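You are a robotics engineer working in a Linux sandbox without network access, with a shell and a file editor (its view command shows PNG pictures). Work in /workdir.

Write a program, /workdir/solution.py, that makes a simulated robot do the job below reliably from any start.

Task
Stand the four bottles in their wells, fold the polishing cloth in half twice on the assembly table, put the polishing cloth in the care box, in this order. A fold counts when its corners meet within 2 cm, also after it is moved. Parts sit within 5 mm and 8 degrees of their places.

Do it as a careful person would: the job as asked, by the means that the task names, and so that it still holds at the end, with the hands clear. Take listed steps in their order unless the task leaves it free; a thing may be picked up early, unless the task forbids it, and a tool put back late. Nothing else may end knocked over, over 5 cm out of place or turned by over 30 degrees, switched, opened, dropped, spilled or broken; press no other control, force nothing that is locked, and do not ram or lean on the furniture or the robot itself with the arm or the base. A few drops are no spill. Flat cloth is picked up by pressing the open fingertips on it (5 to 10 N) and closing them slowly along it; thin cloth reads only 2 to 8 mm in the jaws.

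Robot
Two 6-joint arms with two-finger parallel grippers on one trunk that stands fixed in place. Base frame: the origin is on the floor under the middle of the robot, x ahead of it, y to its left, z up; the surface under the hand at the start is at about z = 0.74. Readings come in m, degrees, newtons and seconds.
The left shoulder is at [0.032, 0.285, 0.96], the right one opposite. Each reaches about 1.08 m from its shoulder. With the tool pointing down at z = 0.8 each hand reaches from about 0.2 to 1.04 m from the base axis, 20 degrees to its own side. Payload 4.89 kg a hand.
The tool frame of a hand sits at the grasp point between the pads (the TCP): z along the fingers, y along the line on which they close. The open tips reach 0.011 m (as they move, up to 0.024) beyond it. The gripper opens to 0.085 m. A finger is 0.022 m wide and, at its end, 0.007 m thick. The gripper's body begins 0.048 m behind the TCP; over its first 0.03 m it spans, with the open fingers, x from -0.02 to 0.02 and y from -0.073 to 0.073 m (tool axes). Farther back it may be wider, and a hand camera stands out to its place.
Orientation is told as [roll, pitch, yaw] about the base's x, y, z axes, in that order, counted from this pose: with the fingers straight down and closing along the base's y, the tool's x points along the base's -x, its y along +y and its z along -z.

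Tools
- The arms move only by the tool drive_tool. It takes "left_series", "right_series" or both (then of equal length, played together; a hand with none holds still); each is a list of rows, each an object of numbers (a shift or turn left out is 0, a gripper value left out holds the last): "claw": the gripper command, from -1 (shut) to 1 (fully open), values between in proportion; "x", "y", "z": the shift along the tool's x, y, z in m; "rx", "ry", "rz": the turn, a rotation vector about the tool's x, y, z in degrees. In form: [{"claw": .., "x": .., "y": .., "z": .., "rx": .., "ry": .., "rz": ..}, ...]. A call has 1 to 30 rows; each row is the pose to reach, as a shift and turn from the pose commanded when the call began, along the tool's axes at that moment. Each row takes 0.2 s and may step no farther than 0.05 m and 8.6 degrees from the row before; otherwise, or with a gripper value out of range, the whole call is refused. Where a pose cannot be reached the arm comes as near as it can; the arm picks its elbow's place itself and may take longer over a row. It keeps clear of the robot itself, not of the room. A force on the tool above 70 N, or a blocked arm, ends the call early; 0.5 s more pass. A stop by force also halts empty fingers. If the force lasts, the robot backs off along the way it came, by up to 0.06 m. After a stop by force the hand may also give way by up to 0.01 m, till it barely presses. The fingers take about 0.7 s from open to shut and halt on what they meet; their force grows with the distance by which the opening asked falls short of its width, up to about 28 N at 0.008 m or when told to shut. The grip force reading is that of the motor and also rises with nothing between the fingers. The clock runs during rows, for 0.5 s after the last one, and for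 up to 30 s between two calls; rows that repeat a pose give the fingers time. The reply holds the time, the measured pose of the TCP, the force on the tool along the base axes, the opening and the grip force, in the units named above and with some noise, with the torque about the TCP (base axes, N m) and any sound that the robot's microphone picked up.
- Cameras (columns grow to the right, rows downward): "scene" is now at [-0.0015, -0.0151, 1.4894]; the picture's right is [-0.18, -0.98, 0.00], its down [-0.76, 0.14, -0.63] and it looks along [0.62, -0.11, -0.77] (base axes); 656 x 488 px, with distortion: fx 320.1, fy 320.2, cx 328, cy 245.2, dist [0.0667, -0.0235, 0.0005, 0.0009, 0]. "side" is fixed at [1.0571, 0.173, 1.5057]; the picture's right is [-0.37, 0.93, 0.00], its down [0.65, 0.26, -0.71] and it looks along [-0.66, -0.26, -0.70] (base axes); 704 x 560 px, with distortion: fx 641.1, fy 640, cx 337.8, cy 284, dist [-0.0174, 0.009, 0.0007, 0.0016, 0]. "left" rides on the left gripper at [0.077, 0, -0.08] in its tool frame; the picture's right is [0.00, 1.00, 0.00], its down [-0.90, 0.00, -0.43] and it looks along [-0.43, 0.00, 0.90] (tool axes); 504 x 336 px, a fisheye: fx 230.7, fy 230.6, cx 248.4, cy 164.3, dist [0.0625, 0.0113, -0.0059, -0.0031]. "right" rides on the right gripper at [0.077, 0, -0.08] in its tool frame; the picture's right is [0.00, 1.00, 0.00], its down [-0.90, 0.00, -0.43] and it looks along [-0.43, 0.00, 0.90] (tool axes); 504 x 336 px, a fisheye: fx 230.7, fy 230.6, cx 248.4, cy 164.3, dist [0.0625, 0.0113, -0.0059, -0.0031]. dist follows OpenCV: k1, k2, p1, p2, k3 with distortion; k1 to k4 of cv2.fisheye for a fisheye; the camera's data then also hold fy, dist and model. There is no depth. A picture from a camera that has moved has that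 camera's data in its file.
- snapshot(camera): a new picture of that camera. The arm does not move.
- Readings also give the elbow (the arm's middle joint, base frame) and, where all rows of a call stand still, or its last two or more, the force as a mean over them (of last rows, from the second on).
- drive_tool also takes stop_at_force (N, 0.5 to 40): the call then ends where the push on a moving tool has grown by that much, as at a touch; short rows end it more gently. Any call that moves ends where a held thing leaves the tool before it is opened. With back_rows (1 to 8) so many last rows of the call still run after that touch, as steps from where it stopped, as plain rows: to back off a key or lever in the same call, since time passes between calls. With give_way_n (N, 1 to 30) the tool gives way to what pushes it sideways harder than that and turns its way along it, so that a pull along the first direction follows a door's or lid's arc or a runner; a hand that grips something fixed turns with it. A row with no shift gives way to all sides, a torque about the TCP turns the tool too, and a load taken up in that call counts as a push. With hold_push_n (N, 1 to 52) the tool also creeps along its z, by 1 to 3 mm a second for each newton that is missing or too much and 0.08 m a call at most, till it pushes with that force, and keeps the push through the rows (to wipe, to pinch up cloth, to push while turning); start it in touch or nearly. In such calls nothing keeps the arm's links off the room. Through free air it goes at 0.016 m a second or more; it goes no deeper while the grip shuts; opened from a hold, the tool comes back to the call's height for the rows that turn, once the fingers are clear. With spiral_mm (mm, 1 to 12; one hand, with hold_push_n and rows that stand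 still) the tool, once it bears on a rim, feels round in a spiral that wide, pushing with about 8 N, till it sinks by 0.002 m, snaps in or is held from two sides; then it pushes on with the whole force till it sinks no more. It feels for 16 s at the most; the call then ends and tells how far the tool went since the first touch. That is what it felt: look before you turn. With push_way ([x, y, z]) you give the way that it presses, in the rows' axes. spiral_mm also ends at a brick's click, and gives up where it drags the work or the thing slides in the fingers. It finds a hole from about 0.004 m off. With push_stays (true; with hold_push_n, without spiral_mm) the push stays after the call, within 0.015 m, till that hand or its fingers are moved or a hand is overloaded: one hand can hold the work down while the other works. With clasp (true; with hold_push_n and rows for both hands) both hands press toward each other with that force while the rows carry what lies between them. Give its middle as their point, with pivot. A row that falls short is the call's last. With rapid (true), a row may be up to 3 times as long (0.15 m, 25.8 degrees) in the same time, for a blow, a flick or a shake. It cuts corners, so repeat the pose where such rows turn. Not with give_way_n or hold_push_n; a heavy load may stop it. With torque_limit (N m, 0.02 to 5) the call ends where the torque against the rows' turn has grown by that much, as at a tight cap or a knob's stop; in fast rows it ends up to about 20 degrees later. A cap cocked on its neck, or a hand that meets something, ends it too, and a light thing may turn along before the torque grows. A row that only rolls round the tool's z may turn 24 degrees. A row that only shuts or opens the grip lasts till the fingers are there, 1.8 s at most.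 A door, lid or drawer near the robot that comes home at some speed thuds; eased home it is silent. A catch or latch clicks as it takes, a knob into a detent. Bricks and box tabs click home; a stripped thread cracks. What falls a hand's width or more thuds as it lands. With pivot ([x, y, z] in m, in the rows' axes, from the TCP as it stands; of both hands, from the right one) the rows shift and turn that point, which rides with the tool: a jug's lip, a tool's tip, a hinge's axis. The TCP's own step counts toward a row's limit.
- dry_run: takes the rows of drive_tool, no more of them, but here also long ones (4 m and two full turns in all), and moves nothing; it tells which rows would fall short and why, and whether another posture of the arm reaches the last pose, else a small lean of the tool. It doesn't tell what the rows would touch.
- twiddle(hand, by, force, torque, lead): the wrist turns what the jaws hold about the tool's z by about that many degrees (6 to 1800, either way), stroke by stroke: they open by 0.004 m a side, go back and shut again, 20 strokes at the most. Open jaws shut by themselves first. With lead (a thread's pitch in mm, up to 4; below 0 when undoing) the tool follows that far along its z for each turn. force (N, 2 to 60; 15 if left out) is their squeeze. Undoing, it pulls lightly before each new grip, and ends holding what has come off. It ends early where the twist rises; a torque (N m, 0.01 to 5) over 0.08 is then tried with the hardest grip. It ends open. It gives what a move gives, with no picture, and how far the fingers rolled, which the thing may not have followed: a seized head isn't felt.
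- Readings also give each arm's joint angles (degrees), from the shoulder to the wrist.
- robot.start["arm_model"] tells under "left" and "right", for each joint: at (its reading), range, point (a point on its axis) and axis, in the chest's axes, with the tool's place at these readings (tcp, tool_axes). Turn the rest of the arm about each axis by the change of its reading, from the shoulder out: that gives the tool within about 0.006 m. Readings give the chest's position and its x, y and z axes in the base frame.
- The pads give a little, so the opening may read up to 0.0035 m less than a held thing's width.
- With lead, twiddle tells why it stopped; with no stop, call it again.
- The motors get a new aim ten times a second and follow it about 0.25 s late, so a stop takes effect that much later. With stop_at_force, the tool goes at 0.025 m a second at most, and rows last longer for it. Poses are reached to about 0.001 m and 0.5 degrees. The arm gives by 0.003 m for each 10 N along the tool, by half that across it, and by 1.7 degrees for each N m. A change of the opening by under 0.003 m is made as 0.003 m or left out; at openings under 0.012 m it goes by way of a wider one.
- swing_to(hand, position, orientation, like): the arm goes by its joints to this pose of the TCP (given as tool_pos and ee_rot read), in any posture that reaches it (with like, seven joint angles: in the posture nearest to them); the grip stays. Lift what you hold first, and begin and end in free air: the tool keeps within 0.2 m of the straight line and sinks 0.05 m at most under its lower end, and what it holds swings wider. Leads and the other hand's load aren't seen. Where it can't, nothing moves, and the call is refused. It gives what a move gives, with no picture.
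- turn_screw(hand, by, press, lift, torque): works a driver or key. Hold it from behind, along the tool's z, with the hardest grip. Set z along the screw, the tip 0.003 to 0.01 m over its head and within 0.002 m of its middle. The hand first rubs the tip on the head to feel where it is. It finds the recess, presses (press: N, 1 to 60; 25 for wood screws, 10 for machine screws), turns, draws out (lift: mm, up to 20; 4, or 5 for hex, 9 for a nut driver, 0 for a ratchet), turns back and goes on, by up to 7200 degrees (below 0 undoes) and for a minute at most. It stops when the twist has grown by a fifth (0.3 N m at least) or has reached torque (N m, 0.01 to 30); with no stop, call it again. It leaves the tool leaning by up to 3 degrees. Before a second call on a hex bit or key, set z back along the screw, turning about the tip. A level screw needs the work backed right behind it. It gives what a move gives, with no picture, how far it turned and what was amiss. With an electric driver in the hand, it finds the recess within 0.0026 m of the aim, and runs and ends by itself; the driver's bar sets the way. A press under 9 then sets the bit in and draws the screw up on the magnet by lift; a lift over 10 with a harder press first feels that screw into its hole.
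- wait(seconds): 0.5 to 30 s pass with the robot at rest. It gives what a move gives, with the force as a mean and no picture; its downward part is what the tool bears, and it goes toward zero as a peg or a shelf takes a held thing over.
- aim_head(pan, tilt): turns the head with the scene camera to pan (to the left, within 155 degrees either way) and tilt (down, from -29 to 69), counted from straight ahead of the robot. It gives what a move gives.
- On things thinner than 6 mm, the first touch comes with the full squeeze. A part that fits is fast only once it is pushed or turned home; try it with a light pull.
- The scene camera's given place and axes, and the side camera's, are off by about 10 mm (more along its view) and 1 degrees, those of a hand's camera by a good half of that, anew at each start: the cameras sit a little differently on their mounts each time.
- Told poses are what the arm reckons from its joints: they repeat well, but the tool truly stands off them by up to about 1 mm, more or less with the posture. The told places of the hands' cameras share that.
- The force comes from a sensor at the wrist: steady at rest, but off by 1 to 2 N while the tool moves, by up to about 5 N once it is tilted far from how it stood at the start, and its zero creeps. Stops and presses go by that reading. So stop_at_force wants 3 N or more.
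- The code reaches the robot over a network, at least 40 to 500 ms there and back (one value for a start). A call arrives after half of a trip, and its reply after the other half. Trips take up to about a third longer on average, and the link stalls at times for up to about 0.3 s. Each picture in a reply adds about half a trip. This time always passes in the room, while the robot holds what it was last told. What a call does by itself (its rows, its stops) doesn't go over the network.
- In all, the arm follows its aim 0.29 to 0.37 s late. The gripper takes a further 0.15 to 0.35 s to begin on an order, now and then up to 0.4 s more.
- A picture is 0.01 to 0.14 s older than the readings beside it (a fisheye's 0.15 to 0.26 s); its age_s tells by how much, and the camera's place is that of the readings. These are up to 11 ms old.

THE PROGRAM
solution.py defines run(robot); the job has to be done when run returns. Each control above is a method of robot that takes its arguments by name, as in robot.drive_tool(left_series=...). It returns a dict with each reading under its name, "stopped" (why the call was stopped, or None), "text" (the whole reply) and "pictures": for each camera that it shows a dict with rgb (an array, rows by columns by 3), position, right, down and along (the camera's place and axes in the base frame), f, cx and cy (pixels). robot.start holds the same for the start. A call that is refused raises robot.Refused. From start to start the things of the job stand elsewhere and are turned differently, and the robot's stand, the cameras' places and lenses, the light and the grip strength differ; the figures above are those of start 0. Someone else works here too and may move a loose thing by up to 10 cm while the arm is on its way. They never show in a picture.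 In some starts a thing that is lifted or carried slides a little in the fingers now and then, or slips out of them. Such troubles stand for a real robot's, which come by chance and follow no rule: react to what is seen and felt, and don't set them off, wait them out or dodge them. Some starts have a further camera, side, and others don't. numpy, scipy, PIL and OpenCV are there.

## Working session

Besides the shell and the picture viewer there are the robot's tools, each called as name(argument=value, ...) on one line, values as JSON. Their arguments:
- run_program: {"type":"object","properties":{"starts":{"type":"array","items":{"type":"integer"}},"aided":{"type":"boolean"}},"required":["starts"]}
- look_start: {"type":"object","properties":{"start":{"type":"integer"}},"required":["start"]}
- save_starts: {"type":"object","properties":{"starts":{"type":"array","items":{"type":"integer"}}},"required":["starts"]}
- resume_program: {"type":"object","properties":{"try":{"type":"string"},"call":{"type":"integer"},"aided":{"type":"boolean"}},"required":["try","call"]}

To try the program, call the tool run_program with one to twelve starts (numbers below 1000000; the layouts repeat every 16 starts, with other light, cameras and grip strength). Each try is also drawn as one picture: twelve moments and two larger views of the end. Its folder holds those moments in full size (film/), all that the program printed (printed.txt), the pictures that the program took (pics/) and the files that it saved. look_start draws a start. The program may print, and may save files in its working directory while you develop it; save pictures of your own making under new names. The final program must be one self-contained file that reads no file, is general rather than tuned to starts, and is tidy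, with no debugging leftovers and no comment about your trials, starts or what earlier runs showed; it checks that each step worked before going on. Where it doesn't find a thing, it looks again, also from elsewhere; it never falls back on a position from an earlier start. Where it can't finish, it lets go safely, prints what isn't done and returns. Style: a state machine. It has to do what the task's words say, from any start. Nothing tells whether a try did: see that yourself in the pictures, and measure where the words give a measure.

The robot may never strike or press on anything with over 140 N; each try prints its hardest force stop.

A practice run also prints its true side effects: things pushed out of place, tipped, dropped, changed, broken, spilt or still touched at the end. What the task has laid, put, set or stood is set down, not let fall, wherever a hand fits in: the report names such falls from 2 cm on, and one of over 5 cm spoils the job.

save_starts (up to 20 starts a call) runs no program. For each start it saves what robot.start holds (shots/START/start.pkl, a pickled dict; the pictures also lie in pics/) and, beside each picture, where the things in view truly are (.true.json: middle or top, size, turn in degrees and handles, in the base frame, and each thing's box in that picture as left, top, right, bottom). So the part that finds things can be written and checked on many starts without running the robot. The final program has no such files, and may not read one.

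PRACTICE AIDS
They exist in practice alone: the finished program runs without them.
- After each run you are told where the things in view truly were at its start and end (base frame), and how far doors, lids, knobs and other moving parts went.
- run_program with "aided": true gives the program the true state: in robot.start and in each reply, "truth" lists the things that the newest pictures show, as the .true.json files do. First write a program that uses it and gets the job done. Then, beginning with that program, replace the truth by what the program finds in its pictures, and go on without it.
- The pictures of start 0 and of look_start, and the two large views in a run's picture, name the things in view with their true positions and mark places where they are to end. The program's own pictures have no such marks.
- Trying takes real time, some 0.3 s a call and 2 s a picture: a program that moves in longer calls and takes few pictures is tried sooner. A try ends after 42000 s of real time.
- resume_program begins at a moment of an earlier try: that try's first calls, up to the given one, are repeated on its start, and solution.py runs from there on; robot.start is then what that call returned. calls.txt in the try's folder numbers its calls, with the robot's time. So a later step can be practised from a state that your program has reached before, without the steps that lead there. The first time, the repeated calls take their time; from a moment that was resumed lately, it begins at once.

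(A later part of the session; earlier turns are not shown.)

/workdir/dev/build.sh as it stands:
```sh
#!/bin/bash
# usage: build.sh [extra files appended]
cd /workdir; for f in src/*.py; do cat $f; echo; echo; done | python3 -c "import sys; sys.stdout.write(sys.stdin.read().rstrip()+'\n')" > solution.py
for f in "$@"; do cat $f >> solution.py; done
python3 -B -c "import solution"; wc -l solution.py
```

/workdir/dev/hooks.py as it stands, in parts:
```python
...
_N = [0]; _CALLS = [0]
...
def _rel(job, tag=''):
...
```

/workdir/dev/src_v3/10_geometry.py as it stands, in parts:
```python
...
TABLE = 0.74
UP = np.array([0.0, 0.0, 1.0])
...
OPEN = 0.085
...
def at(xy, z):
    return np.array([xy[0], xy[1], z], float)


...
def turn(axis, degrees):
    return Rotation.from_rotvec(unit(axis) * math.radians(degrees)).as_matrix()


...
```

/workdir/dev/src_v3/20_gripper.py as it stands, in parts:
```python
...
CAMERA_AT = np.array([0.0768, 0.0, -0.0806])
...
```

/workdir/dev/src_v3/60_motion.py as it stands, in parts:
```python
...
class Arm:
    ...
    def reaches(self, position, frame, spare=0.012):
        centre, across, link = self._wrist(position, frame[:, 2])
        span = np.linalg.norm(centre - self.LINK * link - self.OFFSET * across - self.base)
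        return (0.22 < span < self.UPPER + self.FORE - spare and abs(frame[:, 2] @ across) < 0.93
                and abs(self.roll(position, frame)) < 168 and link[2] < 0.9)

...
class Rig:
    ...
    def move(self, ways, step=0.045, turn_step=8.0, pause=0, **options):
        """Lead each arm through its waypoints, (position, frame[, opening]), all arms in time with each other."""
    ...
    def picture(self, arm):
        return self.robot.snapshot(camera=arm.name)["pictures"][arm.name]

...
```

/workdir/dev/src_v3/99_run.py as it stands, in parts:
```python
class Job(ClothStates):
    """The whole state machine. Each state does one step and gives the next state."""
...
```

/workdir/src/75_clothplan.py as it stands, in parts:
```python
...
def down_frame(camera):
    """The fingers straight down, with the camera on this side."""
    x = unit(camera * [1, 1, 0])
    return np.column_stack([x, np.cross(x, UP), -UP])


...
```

```bash
cd /workdir && for r in runs/04[1-9]_start0 runs/050_start0; do echo "## $r"; grep -E "QUEUE|==" $r/printed.txt | cut -c1-130 | head -14; done; ls dev/queue | tail -20; grep -n "TRUE\|true\|side effect" -i runs/051_start33/printed.txt | head
```

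```text
## runs/041_start0
QUEUE g1a.q 15:08:46
  == before c0-c1 [-11. -10.  19.] c3-c1 [ 4.  7. 15.] c2-c1 [-1. -1.  6.] max 23 CLOTH (442 -275 38) (453 -265 19) (452 -266 25) 
[-0.2  0.2  1.1]  == pressed c0-c1 [-11. -10.  16.] c3-c1 [ 3.  6. 15.] c2-c1 [-1. -1.  6.] max 21 CLOTH (442 -275 35) (453 -265 1
[ 0.  -0.8  0.9]  == slid None 0.02 c0-c1 [-12.  -9.  16.] c3-c1 [ 5.  6. 14.] c2-c1 [-1. -2.  6.] max 23 CLOTH (444 -241 35) (456
[ 0.1 -1.3  1.1]  == slid None 0.01 c3-c1 [ 5.  0. 18.] c0-c1 [-12.  -7.  16.] c2-c1 [-2. -1.  5.] max 18 CLOTH (445 -232 35) (457
[-0.3 -1.   1.2]  == slid None 0.002 c3-c1 [ 7.  0. 23.] c0-c1 [-12.  -1.  16.] c2-c1 [-1.  0.  5.] max 19 CLOTH (445 -226 35) (45
[ 0.4 -1.5  0.5]  == slid None -0.004 c3-c1 [ 7.  0. 24.] c0-c1 [-12.  -1.  18.] c2-c1 [-1. -1.  6.] max 19 CLOTH (445 -225 36) (4
  == up c3-c1 [ 8.  0. 30.] c0-c1 [-12.   0.  25.] c2-c1 [-1.  0.  6.] max 20 CLOTH (445 -225 43) (457 -225 18) (456 -225 24) (465
## runs/042_start0
QUEUE g1b.q 15:11:49
  == before c0-c1 [-11. -10.  19.] c3-c1 [ 4.  7. 15.] c2-c1 [-1. -1.  6.] max 23 CLOTH (442 -275 38) (453 -265 19) (452 -266 25) 
[-0.6  0.   3.1]  == pressed c3-c1 [ 3.  6. 16.] c0-c1 [-11. -11.  16.] c2-c1 [-1. -2.  6.] max 22 CLOTH (442 -276 35) (453 -265 1
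[ 0.3 -2.1  2.9]  == slid None 0.02 c0-c1 [-11. -11.  17.] c3-c1 [ 4.  5. 15.] c2-c1 [-1. -2.  6.] max 22 CLOTH (443 -244 36) (454
[ 0.  -2.3  3.1]  == slid None 0.01 c3-c1 [ 4.  0. 17.] c0-c1 [-11. -10.  16.] c2-c1 [-1. -2.  6.] max 18 CLOTH (443 -235 35) (454
[-0.1 -3.2  2.9]  == slid None 0.002 c3-c1 [ 6. -1. 24.] c0-c1 [-10.  -3.  18.] c2-c1 [-1. -1.  6.] max 16 CLOTH (444 -227 36) (45
[ 0.5 -3.1  2.8]  == slid None -0.004 c3-c1 [ 5.  0. 24.] c0-c1 [-11.  -1.  19.] c2-c1 [-2.  0.  6.] max 16 CLOTH (444 -223 37) (4
  == up c3-c1 [ 8.  0. 30.] c0-c1 [-9. -2. 27.] c2-c1 [-1. -1.  6.] max 17 CLOTH (445 -224 45) (454 -222 18) (453 -223 24) (462 -2
## runs/043_start0
QUEUE g2a.q 15:25:27
  == before c0-c1 [ 9.  8. 19.] c3-c1 [10. 16. 11.] c2-c1 [7. 9. 5.] max 19 CLOTH (458 253 22) (449 245 3) (456 254 8) (459 261 14
  == nudge 0.006 c0-c1 [ 9.  7. 19.] c3-c1 [10. 11. 11.] c2-c1 [7. 8. 5.] max 15 CLOTH (458 252 22) (449 245 3) (456 253 8) (459 2
  == nudge 0.012 c0-c1 [ 9.  7. 19.] c3-c1 [11.  7. 11.] c2-c1 [7. 6. 5.] max 13 CLOTH (457 250 22) (448 243 3) (455 249 8) (459 2
  == nudge 0.018 c0-c1 [ 9.  5. 19.] c3-c1 [11.  4. 11.] c2-c1 [7. 3. 5.] max 12 CLOTH (457 244 22) (448 239 3) (455 242 8) (459 2
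  == nudge 0.024 c0-c1 [ 9.  5. 18.] c3-c1 [12.  4. 11.] c2-c1 [8. 4. 5.] max 13 CLOTH (456 238 21) (447 233 3) (455 237 8) (459 2
  == up c0-c1 [ 8.  7. 19.] c3-c1 [12. 13. 12.] c2-c1 [7. 7. 5.] max 18 CLOTH (454 241 22) (446 234 3) (453 241 8) (458 247 15) op
  == nudge 0.006 c0-c1 [ 1.  8. 20.] c3-c1 [ 6. 14. 13.] c2-c1 [1. 9. 6.] max 15 CLOTH (454 241 22) (453 233 2) (454 242 8) (459 2
  == nudge 0.012 c0-c1 [ 0.  8. 20.] c3-c1 [ 3. 15. 12.] c2-c1 [0. 9. 5.] max 15 CLOTH (458 241 22) (458 233 2) (458 242 7) (461 2
  == nudge 0.018 c0-c1 [ 0.  8. 20.] c3-c1 [ 2. 16. 13.] c2-c1 [ 0. 10.  5.] max 16 CLOTH (464 241 22) (464 233 2) (464 243 7) (46
  == up c0-c1 [ 2.  8. 20.] c3-c1 [ 7. 16. 12.] c2-c1 [2. 9. 5.] max 17 CLOTH (457 242 23) (455 234 3) (457 243 8) (462 250 15) op
## runs/044_start0
QUEUE g2b.q 15:35:48
  == before c0-c1 [-6. -4. 23.] c3-c1 [ 3. 12. 14.] c2-c1 [-1.  0.  6.] max 18 CLOTH (450 246 26) (456 250 3) (455 250 9) (459 262
  == nudge 0.006 c0-c1 [-6. -4. 22.] c3-c1 [ 3.  7. 13.] c2-c1 [-1.  0.  6.] max 14 CLOTH (450 246 25) (456 250 3) (455 250 9) (45
  == nudge 0.012 c0-c1 [-6. -4. 22.] c3-c1 [ 4.  4. 13.] c2-c1 [-1.  0.  5.] max 13 CLOTH (450 244 25) (456 248 3) (455 248 8) (46
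  == nudge 0.018 c0-c1 [-7. -4. 23.] c3-c1 [ 4.  2. 14.] c2-c1 [-1. -1.  5.] max 13 CLOTH (449 240 26) (456 244 3) (455 243 8) (46
  == nudge 0.024 c0-c1 [-8. -4. 22.] c3-c1 [ 4.  2. 13.] c2-c1 [-1. -1.  5.] max 13 CLOTH (447 234 25) (455 238 3) (454 237 8) (45
  == up c0-c1 [-8. -5. 22.] c3-c1 [ 4.  7. 16.] c2-c1 [-2.  1.  5.] max 17 CLOTH (447 236 25) (455 241 3) (453 242 8) (459 248 19)
  == nudge 0.006 c0-c1 [-2. -5. 21.] c3-c1 [ 4.  7. 16.] c2-c1 [-2.  1.  5.] max 13 CLOTH (453 236 24) (455 241 3) (453 242 8) (45
  == nudge 0.012 c0-c1 [ 1. -4. 21.] c3-c1 [ 2.  9. 16.] c2-c1 [0. 1. 5.] max 13 CLOTH (460 236 24) (459 240 3) (459 241 8) (461 2
  == nudge 0.018 c0-c1 [ 2. -4. 22.] c3-c1 [ 2.  9. 17.] c2-c1 [0. 2. 6.] max 13 CLOTH (467 236 25) (465 240 3) (465 242 9) (467 2
  == up c0-c1 [-7. -5. 16.] c3-c1 [ 3. 10. 14.] c2-c1 [-1.  2.  5.] max 18 CLOTH (450 236 19) (457 241 3) (456 243 8) (460 251 17)
## runs/045_start0
QUEUE h1a.q 15:49:36
  ==  c0-c1 [ -8. -24.  18.] c3-c1 [ 6. -2. 13.] c2-c1 [5. 1. 6.] max 28 CLOTH (435 -294 37) (443 -270 19) (448 -269 25) (449 -272
## runs/046_start0
QUEUE h1b.q 15:55:12
  ==  c0-c1 [-16. -30.  18.] c3-c1 [ 3.  2. 14.] c2-c1 [ 0. -6.  6.] max 37 CLOTH (431 -301 37) (447 -271 19) (447 -277 25) (450 -
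## runs/047_start0
QUEUE h1c.q 16:01:42
  ==  c0-c1 [-4. -8. 17.] c3-c1 [ 9. 11. 12.] c2-c1 [4. 4. 5.] max 23 CLOTH (444 -285 36) (448 -277 19) (452 -273 24) (457 -266 31
## runs/048_start0
QUEUE h1d.q 16:07:46
  ==  c0-c1 [-12. -21.  18.] c3-c1 [ 2.  3. 15.] c2-c1 [-1. -1.  6.] max 28 CLOTH (440 -294 37) (452 -273 19) (451 -274 25) (454 -
## runs/049_start0
QUEUE h2a.q 16:13:40
  ==  c0-c1 [-1.  6. 17.] c3-c1 [10. 18. 12.] c2-c1 [6. 6. 5.] max 21 CLOTH (448 -260 36) (449 -266 19) (455 -260 24) (459 -248 31
## runs/050_start0
QUEUE h2b.q 16:19:47
  ==  c0-c1 [-10.  -4.  18.] c3-c1 [ 2. 11. 13.] c2-c1 [ 0. -2.  6.] max 19 CLOTH (433 -285 37) (443 -281 19) (443 -283 25) (445 -
f1a.q.done
f1b.q.done
f2a.q.done
f2b.q.done
g1a.q.done
g1b.q.done
g2a.q.done
g2b.q.done
h1a.q.done
h1b.q.done
h1c.q.done
h1d.q.done
h2a.q.done
h2b.q.done
i1.q.done
112:    rect [163. 171.] area 0.0258 outside -0.0279 True
115:    rect [166. 165.] area 0.0261 outside -0.0009 True
```

```bash
cd /workdir && cat > dev/views.py <<'E'


# ======== dev pictures of the folded corners
def view_pose(corner, out, back, height, lean):
    frame = turn(np.cross(UP, out), lean) @ down_frame(out)
    return at(corner + back * out, TABLE + height) - frame @ CAMERA_AT, frame
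_fold = Job.fold
def _vfold(self, hands, toward, aside=0.0):
    before = self.folds; r = _fold(self, hands, toward, aside)
    if self.folds == before + 1:
        for v in [(0, 0.15, 0)] + [(0.11, 0.1, 20)] * before:
            goals = {arm: view_pose(c, hands[arm][2], *v) for arm, (c, _) in zip(hands, self.lower)}
            if all(arm.reaches(*g) for arm, g in goals.items()):
                self.rig.move({arm: [(*g, OPEN)] for arm, g in goals.items()}, pause=2)
                for arm in goals: self.rig.picture(arm)
                print('    VIEW', self.folds, v, 'pic', _N[0])
        _rel(self, 'fold%d' % self.folds)
    return r
Job.fold = _vfold
E
dev/build.sh dev/hooks.py dev/views.py
```

```text
2270 solution.py
```

run_program(starts=[44,34,37], aided=true)

```text
start 44: the program ran to its end; ended at 122 s after 62 calls; force stops 0; side effects: none; picture: runs/054_start44/film.png
truly, at the start (base frame, m): sealer bottle middle [0.409, -0.124, 0.761], turned -167.0 degrees; cleaner bottle middle [0.4, -0.264, 0.814], turned 177.0 degrees; polish bottle middle [0.585, -0.231, 0.799], turned 86.0 degrees; filler bottle middle [0.378, -0.157, 0.754], turned 15.0 degrees; polishing cloth middle [0.534, -0.053, 0.764], its own corners [[0.563, 0.038, 0.745], [0.555, -0.068, 0.742], [0.414, -0.011, 0.743], [0.644, -0.068, 0.751]], 22% lying open; assembly table top [0.71, -0.24, 0.74], turned -90.0 degrees; care box top [0.484, -0.435, 0.756], turned -90.0 degrees; care box middle [0.52, -0.435, 0.774], turned -90.0 degrees; care kit board middle [0.52, -0.38, 0.746], turned -90.0 degrees; purple t-shirt middle [0.687, -0.808, 0.784], its own corners (two of the hem, then the upper outer ends) [[0.695, -0.902, 0.743], [0.669, -0.798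, 0.742], [0.816, -0.889, 0.752], [0.628, -0.877, 0.741]], the middle of its top edge [0.719, -0.698, 0.745], 12% lying open
truly, at the end (base frame, m): sealer bottle middle [0.409, -0.124, 0.761], turned -167.0 degrees; cleaner bottle middle [0.636, -0.41, 0.818], turned -163.0 degrees; polish bottle middle [0.637, -0.468, 0.803], turned 85.0 degrees; filler bottle middle [0.378, -0.157, 0.754], turned 15.0 degrees; polishing cloth middle [0.534, -0.053, 0.764], its own corners [[0.563, 0.038, 0.745], [0.555, -0.068, 0.742], [0.414, -0.011, 0.743], [0.644, -0.068, 0.751]], 22% lying open; assembly table top [0.71, -0.24, 0.74], turned -90.0 degrees; care box top [0.484, -0.434, 0.756], turned -90.0 degrees; care box middle [0.52, -0.434, 0.774], turned -90.0 degrees; care kit board middle [0.52, -0.38, 0.746], turned -90.0 degrees
.   3.8] 0.0 deg m0.69  w 0.0484 ('err', array([-1. , -3.1,  1.1]), 0, 0.1)
      play {'stop_at_force': 5} r(636 -414 128)F(0.2 -0.8 -2.9)w48.4 stopped in row 4 (right hand): the force on the tool changed by as muc
      play {'stop_at_force': 5} r(635 -413 103)F(0.2 0.4 -1.7)w48.4 stopped in row 7 (right hand): the force on the tool changed by as muc
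[  253 real, t  53.1, call 28, pic 9] check_well 
     m0.90
[  254 real, t  53.1, call 29, pic 10] choose_bottle cleaner
    polish slant 0 merit 0.041 w 0.056 [ 0.5837 -0.2315  0.8094] [ 0.  0. 60.]
[  256 real, t  53.1, call 29, pic 10] take_bottle polish
      play {'stop_at_force': 5} r(584 -233 71)F(0.2 -0.2 0.8)w56.8 
    hold pic 12 found-planned [-0.8  0.  -0.1] 2.0 deg m1.00  w 0.0332 ('err', array([-0.2, -1.4,  1. ]), 0, 0.1)
[  322 real, t  66.1, call 36, pic 12] insert_bottle polish
    hold pic 13 found-planned [-0.7  0.  -0.3] 2.1 deg m1.00  w 0.0332 ('err', array([-0.7, -2. ,  0.8]), 0, 0.2)
      play {'stop_at_force': 5} r(636 -470 75)F(0.4 -0.1 1.6)w33.2 stopped in row 9 (right hand): the force on the tool changed by as muc
[  421 real, t  81.7, call 44, pic 14] check_well 
     m0.78
[  423 real, t  81.7, call 45, pic 15] choose_bottle polish
choose_bottle: no bottle that is left is seen within reach
[  425 real, t  81.7, call 45, pic 15] recover 
[  425 real, t  81.7, call 45, pic 15] free_hands 
[  443 real, t  86.1, call 47, pic 15] survey 
   box [ 0.6339 -0.4339  0.    ] 0.0 | cleaner [ 0.6343 -0.4103  0.8182] t0 m0.87 | sealer [ 0.4078 -0.1241  0.7601] t90 m0.89 | polish [ 0.635  -0.4676  0.807 ] t0 m0.67 | filler [ 0.3772 -0.1572  0.7549] t90 m0.85
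[  483 real, t  93.4, call 53, pic 18] choose_bottle polish
choose_bottle: no bottle that is left is seen within reach
[  485 real, t  93.4, call 53, pic 18] recover 
[  485 real, t  93.4, call 53, pic 18] free_hands 
[  517 real, t 103.4, call 54, pic 18] survey 
   box [ 0.6339 -0.4336  0.    ] -0.0 | cleaner [ 0.6341 -0.4101  0.8182] t0 m0.87 | sealer [ 0.4077 -0.1238  0.7598] t90 m0.90 | polish [ 0.6349 -0.4674  0.807 ] t0 m0.70 | filler [ 0.3774 -0.1569  0.7549] t90 m0.86
[  552 real, t 110.1, call 60, pic 21] choose_bottle polish
choose_bottle: no bottle that is left is seen within reach
[  553 real, t 110.1, call 60, pic 21] finish 
[  553 real, t 110.1, call 60, pic 21] free_hands 
Not done: the sealer bottle is not in its well; the filler bottle is not in its well; the cloth is not folded twice; the cloth is not in the care box

start 34: the program ran to its end; ended at 562 s after 291 calls; force stops 0; side effects: none; picture: runs/054_start34/film.png
truly, at the start (base frame, m): sealer bottle middle [0.532, -0.128, 0.806], turned 107.0 degrees; cleaner bottle middle [0.801, -0.075, 0.814], turned 165.0 degrees; polish bottle middle [0.609, -0.058, 0.799], turned -115.0 degrees; filler bottle middle [0.521, -0.061, 0.793], turned 83.0 degrees; polishing cloth middle [0.725, 0.173, 0.765], its own corners [[0.806, 0.222, 0.744], [0.731, 0.148, 0.742], [0.662, 0.277, 0.744], [0.8, 0.091, 0.751]], 21% lying open; assembly table top [0.86, -0.09, 0.74], turned -90.0 degrees; care box top [0.634, -0.285, 0.756], turned -90.0 degrees; care kit board middle [0.67, -0.23, 0.746], turned -90.0 degrees; care box middle [0.67, -0.285, 0.774], turned -90.0 degrees
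truly, at the end (base frame, m): sealer bottle middle [0.786, -0.202, 0.81], turned 116.0 degrees; cleaner bottle middle [0.787, -0.262, 0.818], turned 176.0 degrees; polish bottle middle [0.787, -0.321, 0.803], turned -146.0 degrees; filler bottle middle [0.786, -0.372, 0.797], turned 81.0 degrees; polishing cloth middle [0.631, -0.252, 0.77], its own corners [[0.563, -0.176, 0.778], [0.558, -0.175, 0.759], [0.549, -0.176, 0.764], [0.561, -0.175, 0.771]], 25% lying open; assembly table top [0.86, -0.09, 0.74], turned -90.0 degrees; care box top [0.634, -0.285, 0.756], turned -90.0 degrees; care box middle [0.67, -0.285, 0.774], turned -90.0 degrees; care kit board middle [0.67, -0.23, 0.746], turned -90.0 degrees
open 0.27 top 0.784
[ 2388 real, t 464.6, call 246, pic 103] check_box 
[ 2414 real, t 472.5, call 249, pic 104] stow_cloth 
[ 2432 real, t 476.8, call 251, pic 105] inspect_cloth 
    seen ('(494 139) (658 137) (655 295) (497 290)', array([164., 158., 158., 151.])) area 0.0260 CLOTH (513 278 23) (504 282 3) (497 287 8) (506 285 16) open 0.27 top 0.784
[ 2449 real, t 481.4, call 254, pic 107] check_box 
[ 2472 real, t 489.3, call 257, pic 108] stow_cloth 
[ 2487 real, t 493.6, call 259, pic 109] inspect_cloth 
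    seen ('(494 140) (657 137) (655 295) (497 290)', array([163., 158., 159., 150.])) area 0.0261 CLOTH (513 278 23) (504 282 3) (497 287 8) (506 285 16) open 0.27 top 0.784
[ 2507 real, t 498.2, call 262, pic 111] check_box 
[ 2533 real, t 506.1, call 265, pic 112] stow_cloth 
[ 2549 real, t 510.4, call 267, pic 113] inspect_cloth 
    seen ('(494 139) (658 137) (656 296) (497 289)', array([164., 159., 159., 150.])) area 0.0259 CLOTH (513 278 23) (504 282 3) (497 287 8) (506 285 16) open 0.27 top 0.784
[ 2583 real, t 515.0, call 270, pic 115] check_box 
[ 2630 real, t 522.9, call 273, pic 116] stow_cloth 
      play {} r(576 146 40)F(-1.2 0.0 1.0)w54.4 
      play {} r(577 146 27)F(-2.1 -0.1 8.9)w54.8 
      play {} r(579 147 32)F(0.7 2.4 12.6)w14.5 
    pinch call 278 pic 117 r(579 147 32)F(0.7 2.4 12.6)w14.5 CLOTH (516 262 22) (506 267 3) (498 272 8) (509 268 16) open 0.24 top 0.786
    carry call 279 pic 117 r(640 -314 82)F(2.4 -0.5 -1.2)w10.7 CLOTH (561 -229 39) (557 -229 19) (548 -231 24) (560 -230 32) open 0.20 top 0.831
    carry call 280 pic 117 r(640 -323 64)F(0.9 -0.6 1.5)w10.7 CLOTH (562 -229 39) (557 -229 19) (549 -231 24) (561 -231 32) open 0.22 top 0.813
  ==  c0-c1 [ 5. -1. 19.] c3-c1 [ 4. -2. 12.] c2-c1 [-9. -2.  5.] max 14 CLOTH (562 -230 38) (557 -229 19) (548 -231 24) (561 -231 31) open 0.26 top 0.795
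[ 2893 real, t 545.5, call 282, pic 117] square_cloth 
    rect [172. 164.] area 0.0256 outside -0.0164 True
  == box c0-c1 [ 5. -1. 19.] c3-c1 [ 4. -2. 12.] c2-c1 [-9. -2.  5.] max 14 CLOTH (562 -230 38) (557 -229 19) (548 -231 24) (561 -231 31) open 0.26 top 0.795
[ 2972 real, t 555.3, call 287, pic 118] check_result 
    rect [159. 171.] area 0.0249 outside 0.0003 True
  == box c0-c1 [ 5. -1. 19.] c3-c1 [ 3.  0. 12.] c2-c1 [-9. -1.  5.] max 14 CLOTH (563 -176 38) (558 -175 19) (549 -176 24) (561 -175 31) open 0.25 top 0.794
[ 2982 real, t 557.5, call 289, pic 119] finish 
[ 2982 real, t 557.5, call 289, pic 119] free_hands 
Done.

start 37: the program ran to its end; ended at 899 s after 498 calls; force stops 0; side effects: none; picture: runs/054_start37/film.png
truly, at the start (base frame, m): sealer bottle middle [0.434, -0.258, 0.806], turned 2.0 degrees; cleaner bottle middle [0.578, -0.313, 0.814], turned 144.0 degrees; polish bottle middle [0.372, -0.281, 0.799], turned -151.0 degrees; filler bottle middle [0.444, -0.324, 0.793], turned 63.0 degrees; polishing cloth middle [0.466, -0.031, 0.765], its own corners [[0.543, 0.027, 0.744], [0.476, -0.054, 0.742], [0.394, 0.066, 0.744], [0.55, -0.104, 0.751]], 20% lying open; assembly table top [0.66, -0.29, 0.74], turned -90.0 degrees; care box top [0.434, -0.485, 0.756], turned -90.0 degrees; care box middle [0.47, -0.485, 0.774], turned -90.0 degrees; care kit board middle [0.47, -0.43, 0.746], turned -90.0 degrees
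truly, at the end (base frame, m): sealer bottle middle [0.586, -0.403, 0.81], turned 32.0 degrees; cleaner bottle middle [0.586, -0.462, 0.818], turned 163.0 degrees; polish bottle middle [0.587, -0.521, 0.803], turned -151.0 degrees; filler bottle middle [0.587, -0.571, 0.797], turned 93.0 degrees; polishing cloth middle [0.466, -0.075, 0.746], its own corners [[0.388, 0.081, 0.744], [0.403, -0.237, 0.745], [0.375, -0.221, 0.744], [0.39, 0.093, 0.748]], 54% lying open; assembly table top [0.66, -0.29, 0.74], turned -90.0 degrees; care box top [0.434, -0.485, 0.756], turned -90.0 degrees; care box middle [0.47, -0.485, 0.774], turned -90.0 degrees; care kit board middle [0.47, -0.43, 0.746], turned -90.0 degrees
380 73 5) (406 -247 6) (676 -176 32) (628 120 37) open 0.85 top 0.777
    release call 465 pic 146  CLOTH (381 73 5) (406 -247 6) (720 -212 4) (696 92 6) open 0.99 top 0.747
[ 6988 real, t 838.8, call 465, pic 146] inspect_cloth 
    seen ('(407 -246) (722 -210) (699 95) (382 74)', array([317., 306., 318., 321.])) area 0.0969 CLOTH (381 73 5) (406 -247 6) (720 -212 4) (696 92 6) open 0.99 top 0.747
[ 7006 real, t 843.5, call 471, pic 150] first_fold 
      play {} l(690 47 37)F(0.5 -0.2 0.6)w36.5 r(704 -166 39)F(-0.7 -0.2 -0.1)w36.5 
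      play {} l(690 47 25)F(-0.4 0.6 8.2)w36.8 r(704 -166 25)F(-1.9 -0.2 5.4)w36.8 
      play {} l(688 47 26)F(-3.2 -0.5 11.3)w4.0 r(704 -166 27)F(-2.0 -0.1 6.6)w3.5 
    pinch call 477 pic 152 l(688 47 26)F(-3.2 -0.5 11.3)w4.0 r(704 -166 27)F(-2.0 -0.1 6.6)w3.5 CLOTH (390 78 6) (414 -244 5) (715 -204 15) (701 85 3) open 0.97 top 0.755
    carry call 478 pic 152 l(552 43 140)F(0.3 -1.2 0.4)w4.0 r(569 -177 142)F(-0.2 0.7 -0.5)w3.2 CLOTH (390 78 6) (414 -244 5) (572 -220 124) (565 78 110) open 0.56 top 0.869
    carry call 481 pic 154 l(434 43 57)F(0.6 -3.9 0.8)w4.0 r(452 -183 58)F(-0.8 3.1 0.4)w3.2 CLOTH (390 78 6) (414 -244 5) (455 -226 38) (447 79 28) open 0.48 top 0.785
    carry call 482 pic 154 l(426 43 32)F(1.8 -4.4 5.3)w4.0 r(444 -184 35)F(1.1 2.0 10.5)w3.2 CLOTH (390 78 5) (409 -235 6) (453 -226 19) (439 78 13) open 0.48 top 0.763
  ==  c3-c0 [ 2. 10.  5.] c1-c2 [ 28. -16.   1.] max 32 CLOTH (388 79 4) (404 -239 5) (376 -223 4) (390 89 9) open 0.54 top 0.758
    lower [array([390.,  78.]), array([ 414., -243.])]
    VIEW 1 (0, 0.15, 0) pic 156
  == fold1 c3-c0 [ 2. 10.  5.] c1-c2 [ 28. -16.   1.] max 32 CLOTH (388 79 4) (404 -239 5) (376 -223 4) (390 89 9) open 0.54 top 0.758
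[ 7249 real, t 865.1, call 487, pic 156] inspect_cloth 
    seen None area 0.0519 CLOTH (388 79 4) (404 -239 5) (376 -223 4) (390 89 9) open 0.54 top 0.758
[ 7266 real, t 867.8, call 490, pic 158] drag_cloth 
      play {'stop_at_force': 3} l(415 62 31)F(-0.1 -0.1 2.6)w29.6 stopped in row 16 (left hand): the force on the tool changed by as muc
    carry call 495 pic 158 l(710 -197 480)F(0.5 1.2 1.4)w0.3 CLOTH (388 81 4) (403 -237 5) (375 -221 4) (390 93 8) open 0.54 top 0.759
drag_cloth: the cloth has left the fingers
[ 7451 real, t 890.6, call 495, pic 158] finish 
[ 7451 real, t 890.6, call 495, pic 158] free_hands 
[ 7458 real, t 891.7, call 496, pic 158] put_cloth_down 
Not done: the cloth is not folded twice; the cloth is not in the care box
```

```bash
cd /workdir; cut -c1-230 runs/054_start34/printed.txt | grep -v "play {}" | head -230
```

```text
[    0 real, t   0.0, call 0, pic 0] calibrate 
[   31 real, t   6.8, call 4, pic 2] survey 
   box [ 0.7865 -0.2864  0.    ] 0.1 | cleaner [ 0.8009 -0.0757  0.8134] t0 m0.55 | sealer [ 0.5323 -0.1289  0.8042] t0 m0.80 | polish [ 0.6093 -0.0586  0.7968] t0 m0.46 | filler [ 0.5206 -0.0616  0.7894] t0 m0.63
[   73 real, t  13.3, call 10, pic 5] choose_bottle 
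    cleaner slant 0 merit 0.041 w 0.072 [ 0.8009 -0.0757  0.8374] [ 0.  0. 75.]
[   74 real, t  13.3, call 10, pic 5] take_bottle cleaner
      play {'stop_at_force': 5} r(802 -76 98)F(0.0 0.1 0.6)w72.5 
    hold pic 7 found-planned [-1.1  0.   0.9] 1.0 deg m0.99  w 0.0487 ('err', array([ 0.2, -0.9, -0.1]), 0, 0.2)
[  152 real, t  35.4, call 17, pic 7] insert_bottle cleaner
    hold pic 8 found-planned [-1.3  0.   2.1] 0.5 deg m1.00  w 0.0487 ('err', array([ 0. , -0.4,  0.2]), 0, 0.2)
      play {'stop_at_force': 5} r(787 -263 102)F(0.0 1.2 -2.1)w48.7 stopped in row 9 (right hand): the force on the tool changed by as muc
[  221 real, t  47.6, call 25, pic 9] check_well 
     m0.90
[  223 real, t  47.6, call 26, pic 10] choose_bottle cleaner
    sealer slant 0 merit 0.041 w 0.063 [ 0.5323 -0.1289  0.8207] [ 0.  0. 75.]
[  224 real, t  47.6, call 26, pic 10] take_bottle sealer
      play {'stop_at_force': 5} r(533 -129 80)F(-0.3 -0.1 0.3)w63.2 
    hold pic 12 found-planned [-2.8  0.   1.6] 0.0 deg m0.94  w 0.0399 ('err', array([ 0.1, -1.5, -2.6]), 0, 0.1)
[  278 real, t  61.0, call 33, pic 12] insert_bottle sealer
    hold pic 13 found-planned [-2.4  0.   0.1] 0.7 deg m0.94  w 0.0399 ('err', array([-0.3, -1.3, -2.4]), 0, 0.2)
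      play {'stop_at_force': 5} r(787 -204 84)F(0.1 0.9 0.1)w39.9 stopped in row 9 (right hand): the force on the tool changed by as muc
[  357 real, t  74.2, call 41, pic 14] check_well 
     m0.89
[  360 real, t  74.2, call 42, pic 15] choose_bottle sealer
    polish slant 0 merit 0.041 w 0.056 [ 0.6093 -0.0586  0.8078] [ 0.  0. 75.]
[  360 real, t  74.2, call 42, pic 15] take_bottle polish
[  378 real, t  78.1, call 44, pic 16] survey 
   box [ 0.7869 -0.2869  0.    ] 0.2 | cleaner [ 0.7873 -0.2629  0.8171] t0 m0.88 | sealer [ 0.7865 -0.2025  0.8084] t0 m0.86 | polish [ 0.6091 -0.0585  0.7965] t0 m0.47 | filler [ 0.5208 -0.0619  0.7899] t0 m0.68
[  419 real, t  86.1, call 50, pic 19] choose_bottle polish
    polish slant 0 merit 0.041 w 0.056 [ 0.6091 -0.0585  0.8075] [ 0.  0. 75.]
[  419 real, t  86.1, call 50, pic 19] take_bottle polish
[  458 real, t  97.7, call 52, pic 20] survey 
   box [ 0.7868 -0.2869  0.    ] -0.1 | cleaner [ 0.7869 -0.2632  0.819 ] t0 m0.89 | sealer [ 0.7861 -0.2033  0.8105] t0 m0.84 | polish [ 0.609  -0.0589  0.7967] t0 m0.46 | filler [ 0.5207 -0.0622  0.7899] t0 m0.71
[  504 real, t 105.9, call 58, pic 23] choose_bottle polish
    filler slant 0 merit 0.041 w 0.050 [ 0.5207 -0.0622  0.8069] [ 0.  0. 90.]
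[  504 real, t 105.9, call 58, pic 23] take_bottle filler
      play {'stop_at_force': 5} r(522 -61 68)F(0.1 0.4 -0.2)w50.4 
    hold pic 25 found-planned [ 1.4  0.  -4.2] 2.5 deg m1.00  w 0.0283 ('err', array([ 0.3,  0.1, -1.4]), 0, 0.2)
[  587 real, t 127.1, call 65, pic 25] insert_bottle filler
    hold pic 26 found-planned [2.3 0.  1.2] 1.9 deg m0.82  w 0.0283 ('err', array([-0.1,  1.1,  3.5]), 0, 0.2)
      play {'stop_at_force': 5} r(787 -371 78)F(0.2 0.8 0.8)w28.3 stopped in row 9 (right hand): the force on the tool changed by as muc
[  667 real, t 144.1, call 73, pic 27] check_well 
     m0.76
[  669 real, t 144.1, call 74, pic 28] choose_bottle filler
    polish slant 0 merit 0.041 w 0.056 [ 0.609  -0.0589  0.8077] [ 0.  0. 90.]
[  669 real, t 144.1, call 74, pic 28] take_bottle polish
      play {'stop_at_force': 5} r(608 -58 67)F(0.2 0.5 0.2)w56.5 
    hold pic 30 found-planned [-1.7  0.   1. ] 0.0 deg m1.00  w 0.0332 ('err', array([ 0.6, -0.7, -2.1]), 0, 0.2)
[  708 real, t 156.5, call 81, pic 30] insert_bottle polish
    hold pic 31 found-planned [-1.1  0.  -0. ] 0.3 deg m1.00  w 0.0332 ('err', array([-0.2, -0.3, -2.9]), 0, 0.3)
      play {'stop_at_force': 5} r(787 -322 72)F(0.1 0.8 -0.1)w33.2 stopped in row 9 (right hand): the force on the tool changed by as muc
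[  769 real, t 170.6, call 89, pic 32] check_well 
     m0.71
[  772 real, t 170.6, call 90, pic 33] choose_bottle polish
[  772 real, t 170.6, call 90, pic 33] find_cloth 
[  789 real, t 174.0, call 93, pic 35] inspect_cloth 
    seen None area 0.0177 CLOTH (806 222 4) (731 148 2) (662 277 4) (800 91 11) open 0.21 top 0.823
[  805 real, t 178.3, call 96, pic 37] spread_cloth 
    pinch call 103 pic 39 l(663 260 24)F(-1.8 1.7 7.4)w3.6 r(786 106 24)F(-1.2 -0.5 6.5)w2.7 CLOTH (807 222 3) (732 149 2) (660 280 6) (802 93 12) open 0.19 top 0.822
    carry call 104 pic 39 l(410 242 349)F(0.3 -0.2 -1.1)w3.6 r(410 49 348)F(0.1 0.4 -0.7)w2.7 CLOTH (340 1 76) (350 269 81) (410 262 331) (410 29 336) open 0.17 top 1.108
      play {'stop_at_force': 3} l(410 273 350)F(1.5 -0.2 -0.9)w3.6 r(410 18 348)F(0.6 0.0 -0.5)w2.7 stopped in row 9 (right hand): the force on the tool changed by as muc
    carry call 106 pic 39 l(766 272 33)F(-0.7 0.0 -0.3)w3.6 r(765 17 32)F(-0.2 -0.5 0.2)w2.7 CLOTH (498 -23 3) (496 300 3) (765 291 15) (765 -3 19) open 0.80 top 0.795
    release call 108 pic 39  CLOTH (497 -23 3) (495 300 3) (807 306 3) (803 -10 4) open 0.97 top 0.749
[ 1031 real, t 201.6, call 108, pic 39] inspect_cloth 
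    seen ('(500 -19) (806 -9) (809 310) (498 299)', array([306., 319., 312., 318.])) area 0.0963 CLOTH (497 -23 3) (495 300 3) (807 306 3) (803 -10 4) open 0.97 top 0.749
[ 1051 real, t 204.5, call 111, pic 41] first_fold 
    pinch call 118 pic 43 l(799 262 27)F(-2.0 -0.1 7.2)w4.8 r(797 36 27)F(-2.0 0.4 9.0)w4.4 CLOTH (505 -21 3) (508 299 3) (808 295 3) (812 0 4) open 0.95 top 0.758
    carry call 119 pic 43 l(664 262 142)F(0.4 -0.3 -1.4)w4.8 r(663 37 141)F(0.5 1.1 -0.4)w4.4 CLOTH (505 -21 3) (508 299 3) (668 297 108) (679 0 120) open 0.58 top 0.872
    carry call 122 pic 45 l(550 262 57)F(0.4 -0.5 -0.3)w4.8 r(548 37 57)F(0.2 1.1 1.0)w4.4 CLOTH (505 -21 3) (508 299 3) (556 298 25) (563 -1 36) open 0.48 top 0.788
    carry call 123 pic 45 l(541 262 32)F(1.7 -1.9 3.1)w4.8 r(539 36 32)F(0.6 1.3 4.8)w4.4 CLOTH (506 -21 3) (508 299 3) (551 294 15) (552 -1 15) open 0.48 top 0.764
  ==  c2-c1 [-8.  6.  7.] c3-c0 [-9. 16. 10.] max 18 CLOTH (510 -22 3) (508 299 3) (500 305 10) (501 -6 13) open 0.52 top 0.762
    lower [array([508., 300.]), array([507., -20.])]
    VIEW 1 (0, 0.15, 0) pic 47
  == fold1 c2-c1 [-8.  6.  7.] c3-c0 [-9. 16. 10.] max 18 CLOTH (510 -22 3) (508 299 3) (500 305 10) (501 -6 13) open 0.52 top 0.762
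[ 1373 real, t 228.3, call 128, pic 47] inspect_cloth 
    seen ('(512 -18) (662 -5) (662 309) (502 308)', array([151., 314., 160., 327.])) area 0.0513 CLOTH (510 -22 3) (508 299 3) (500 305 10) (501 -6 13) open 0.52 top 0.762
[ 1385 real, t 231.0, call 131, pic 49] second_fold 
    pinch call 137 pic 50 r(562 4 28)F(-0.4 3.9 9.8)w12.8 CLOTH (520 -15 17) (504 286 3) (497 291 10) (510 -4 37) open 0.49 top 0.777
    carry call 138 pic 50 r(563 130 142)F(-0.5 -0.1 -0.1)w6.7 CLOTH (516 120 132) (504 283 3) (497 288 10) (508 147 152) open 0.33 top 0.892
    carry call 140 pic 51 r(560 224 67)F(0.0 0.2 1.2)w6.7 CLOTH (515 214 58) (504 283 3) (497 288 9) (505 241 75) open 0.28 top 0.815
    carry call 141 pic 51 r(560 232 42)F(-0.6 0.4 4.2)w6.7 CLOTH (513 225 32) (504 283 3) (497 288 10) (510 259 50) open 0.28 top 0.797
  ==  c0-c1 [ 9. -4. 20.] c3-c1 [ 2.  3. 13.] c2-c1 [-7.  5.  5.] max 18 CLOTH (513 278 23) (504 282 3) (497 287 8) (506 285 16) open 0.27 top 0.785
    lower [array([499., 292.])]
    VIEW 2 (0, 0.15, 0) pic 52
    VIEW 2 (0.11, 0.1, 20) pic 53
  == fold2 c0-c1 [ 9. -4. 20.] c3-c1 [ 2.  3. 13.] c2-c1 [-7.  5.  5.] max 18 CLOTH (513 278 23) (504 282 3) (497 287 8) (506 285 16) open 0.27 top 0.784
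[ 1660 real, t 258.7, call 147, pic 53] inspect_cloth 
    seen ('(494 139) (658 136) (656 294) (497 289)', array([164., 158., 159., 150.])) area 0.0261 CLOTH (513 278 23) (504 282 3) (497 287 8) (506 285 16) open 0.27 top 0.784
[ 1683 real, t 263.5, call 150, pic 55] check_box 
[ 1707 real, t 271.4, call 153, pic 56] stow_cloth 
[ 1719 real, t 275.7, call 155, pic 57] inspect_cloth 
    seen ('(495 138) (658 137) (658 295) (497 289)', array([164., 158., 161., 151.])) area 0.0260 CLOTH (513 278 23) (504 282 3) (497 287 8) (506 285 16) open 0.27 top 0.784
[ 1738 real, t 280.4, call 158, pic 59] check_box 
[ 1763 real, t 288.3, call 161, pic 60] stow_cloth 
[ 1776 real, t 292.5, call 163, pic 61] inspect_cloth 
    seen ('(494 140) (658 137) (657 295) (497 290)', array([164., 158., 159., 150.])) area 0.0259 CLOTH (513 278 23) (504 282 3) (497 287 8) (506 285 16) open 0.27 top 0.784
[ 1794 real, t 297.2, call 166, pic 63] check_box 
[ 1817 real, t 305.0, call 169, pic 64] stow_cloth 
[ 1831 real, t 309.3, call 171, pic 65] inspect_cloth 
    seen ('(494 139) (658 136) (656 295) (497 290)', array([164., 159., 159., 151.])) area 0.0260 CLOTH (513 278 23) (504 282 3) (497 287 8) (506 285 16) open 0.27 top 0.784
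[ 1848 real, t 313.9, call 174, pic 67] check_box 
[ 1869 real, t 321.7, call 177, pic 68] stow_cloth 
[ 1882 real, t 326.0, call 179, pic 69] inspect_cloth 
    seen ('(494 139) (658 137) (655 295) (497 289)', array([164., 158., 158., 150.])) area 0.0260 CLOTH (513 278 23) (504 282 3) (497 287 8) (506 285 16) open 0.27 top 0.784
[ 1900 real, t 330.7, call 182, pic 71] check_box 
[ 1919 real, t 338.5, call 185, pic 72] stow_cloth 
[ 1931 real, t 342.7, call 187, pic 73] inspect_cloth 
    seen ('(494 138) (658 137) (655 296) (497 290)', array([164., 159., 159., 151.])) area 0.0260 CLOTH (513 278 23) (504 282 3) (497 287 8) (506 285 16) open 0.27 top 0.784
[ 1954 real, t 347.4, call 190, pic 75] check_box 
[ 1985 real, t 355.2, call 193, pic 76] stow_cloth 
[ 2003 real, t 359.4, call 195, pic 77] inspect_cloth 
    seen ('(494 139) (658 137) (656 296) (497 290)', array([164., 159., 159., 150.])) area 0.0260 CLOTH (513 278 23) (504 282 3) (497 287 8) (506 285 16) open 0.27 top 0.784
[ 2025 real, t 364.1, call 198, pic 79] check_box 
[ 2054 real, t 371.9, call 201, pic 80] stow_cloth 
[ 2071 real, t 376.2, call 203, pic 81] inspect_cloth 
    seen ('(494 139) (658 137) (655 296) (497 289)', array([164., 159., 159., 150.])) area 0.0260 CLOTH (513 278 23) (504 282 3) (497 287 8) (506 285 16) open 0.27 top 0.784
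[ 2093 real, t 380.8, call 206, pic 83] check_box 
[ 2116 real, t 388.8, call 209, pic 84] stow_cloth 
[ 2126 real, t 393.0, call 211, pic 85] inspect_cloth 
    seen ('(494 139) (659 137) (657 296) (497 288)', array([165., 158., 160., 149.])) area 0.0259 CLOTH (513 278 23) (504 282 3) (497 287 8) (506 285 16) open 0.27 top 0.784
[ 2140 real, t 397.6, call 214, pic 87] check_box 
[ 2157 real, t 405.6, call 217, pic 88] stow_cloth 
[ 2166 real, t 409.8, call 219, pic 89] inspect_cloth 
    seen ('(494 140) (658 137) (656 295) (497 289)', array([164., 159., 159., 149.])) area 0.0260 CLOTH (513 278 23) (504 282 3) (497 287 8) (506 285 16) open 0.27 top 0.784
[ 2178 real, t 414.5, call 222, pic 91] check_box 
[ 2197 real, t 422.3, call 225, pic 92] stow_cloth 
[ 2215 real, t 426.5, call 227, pic 93] inspect_cloth 
    seen ('(493 140) (656 137) (655 296) (497 290)', array([163., 159., 158., 150.])) area 0.0259 CLOTH (513 278 23) (504 282 3) (497 287 8) (506 285 16) open 0.27 top 0.784
[ 2238 real, t 431.4, call 230, pic 95] check_box 
[ 2272 real, t 439.1, call 233, pic 96] stow_cloth 
[ 2293 real, t 443.4, call 235, pic 97] inspect_cloth 
    seen ('(494 140) (658 137) (657 295) (497 289)', array([164., 158., 160., 149.])) area 0.0260 CLOTH (513 278 23) (504 282 3) (497 287 8) (506 285 16) open 0.27 top 0.784
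[ 2318 real, t 447.9, call 238, pic 99] check_box 
[ 2349 real, t 455.8, call 241, pic 100] stow_cloth 
[ 2365 real, t 460.0, call 243, pic 101] inspect_cloth 
    seen ('(494 140) (658 137) (655 296) (497 290)', array([164., 159., 158., 150.])) area 0.0260 CLOTH (513 278 23) (504 282 3) (497 287 8) (506 285 16) open 0.27 top 0.784
[ 2388 real, t 464.6, call 246, pic 103] check_box 
[ 2414 real, t 472.5, call 249, pic 104] stow_cloth 
[ 2432 real, t 476.8, call 251, pic 105] inspect_cloth 
    seen ('(494 139) (658 137) (655 295) (497 290)', array([164., 158., 158., 151.])) area 0.0260 CLOTH (513 278 23) (504 282 3) (497 287 8) (506 285 16) open 0.27 top 0.784
[ 2449 real, t 481.4, call 254, pic 107] check_box 
[ 2472 real, t 489.3, call 257, pic 108] stow_cloth 
[ 2487 real, t 493.6, call 259, pic 109] inspect_cloth 
    seen ('(494 140) (657 137) (655 295) (497 290)', array([163., 158., 159., 150.])) area 0.0261 CLOTH (513 278 23) (504 282 3) (497 287 8) (506 285 16) open 0.27 top 0.784
[ 2507 real, t 498.2, call 262, pic 111] check_box 
[ 2533 real, t 506.1, call 265, pic 112] stow_cloth 
[ 2549 real, t 510.4, call 267, pic 113] inspect_cloth 
    seen ('(494 139) (658 137) (656 296) (497 289)', array([164., 159., 159., 150.])) area 0.0259 CLOTH (513 278 23) (504 282 3) (497 287 8) (506 285 16) open 0.27 top 0.784
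[ 2583 real, t 515.0, call 270, pic 115] check_box 
[ 2630 real, t 522.9, call 273, pic 116] stow_cloth 
    pinch call 278 pic 117 r(579 147 32)F(0.7 2.4 12.6)w14.5 CLOTH (516 262 22) (506 267 3) (498 272 8) (509 268 16) open 0.24 top 0.786
    carry call 279 pic 117 r(640 -314 82)F(2.4 -0.5 -1.2)w10.7 CLOTH (561 -229 39) (557 -229 19) (548 -231 24) (560 -230 32) open 0.20 top 0.831
    carry call 280 pic 117 r(640 -323 64)F(0.9 -0.6 1.5)w10.7 CLOTH (562 -229 39) (557 -229 19) (549 -231 24) (561 -231 32) open 0.22 top 0.813
  ==  c0-c1 [ 5. -1. 19.] c3-c1 [ 4. -2. 12.] c2-c1 [-9. -2.  5.] max 14 CLOTH (562 -230 38) (557 -229 19) (548 -231 24) (561 -231 31) open 0.26 top 0.795
[ 2893 real, t 545.5, call 282, pic 117] square_cloth 
    rect [172. 164.] area 0.0256 outside -0.0164 True
  == box c0-c1 [ 5. -1. 19.] c3-c1 [ 4. -2. 12.] c2-c1 [-9. -2.  5.] max 14 CLOTH (562 -230 38) (557 -229 19) (548 -231 24) (561 -231 31) open 0.26 top 0.795
[ 2972 real, t 555.3, call 287, pic 118] check_result 
    rect [159. 171.] area 0.0249 outside 0.0003 True
  == box c0-c1 [ 5. -1. 19.] c3-c1 [ 3.  0. 12.] c2-c1 [-9. -1.  5.] max 14 CLOTH (563 -176 38) (558 -175 19) (549 -176 24) (561 -175 31) open 0.25 top 0.794
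[ 2982 real, t 557.5, call 289, pic 119] finish 
[ 2982 real, t 557.5, call 289, pic 119] free_hands 
Done.
```

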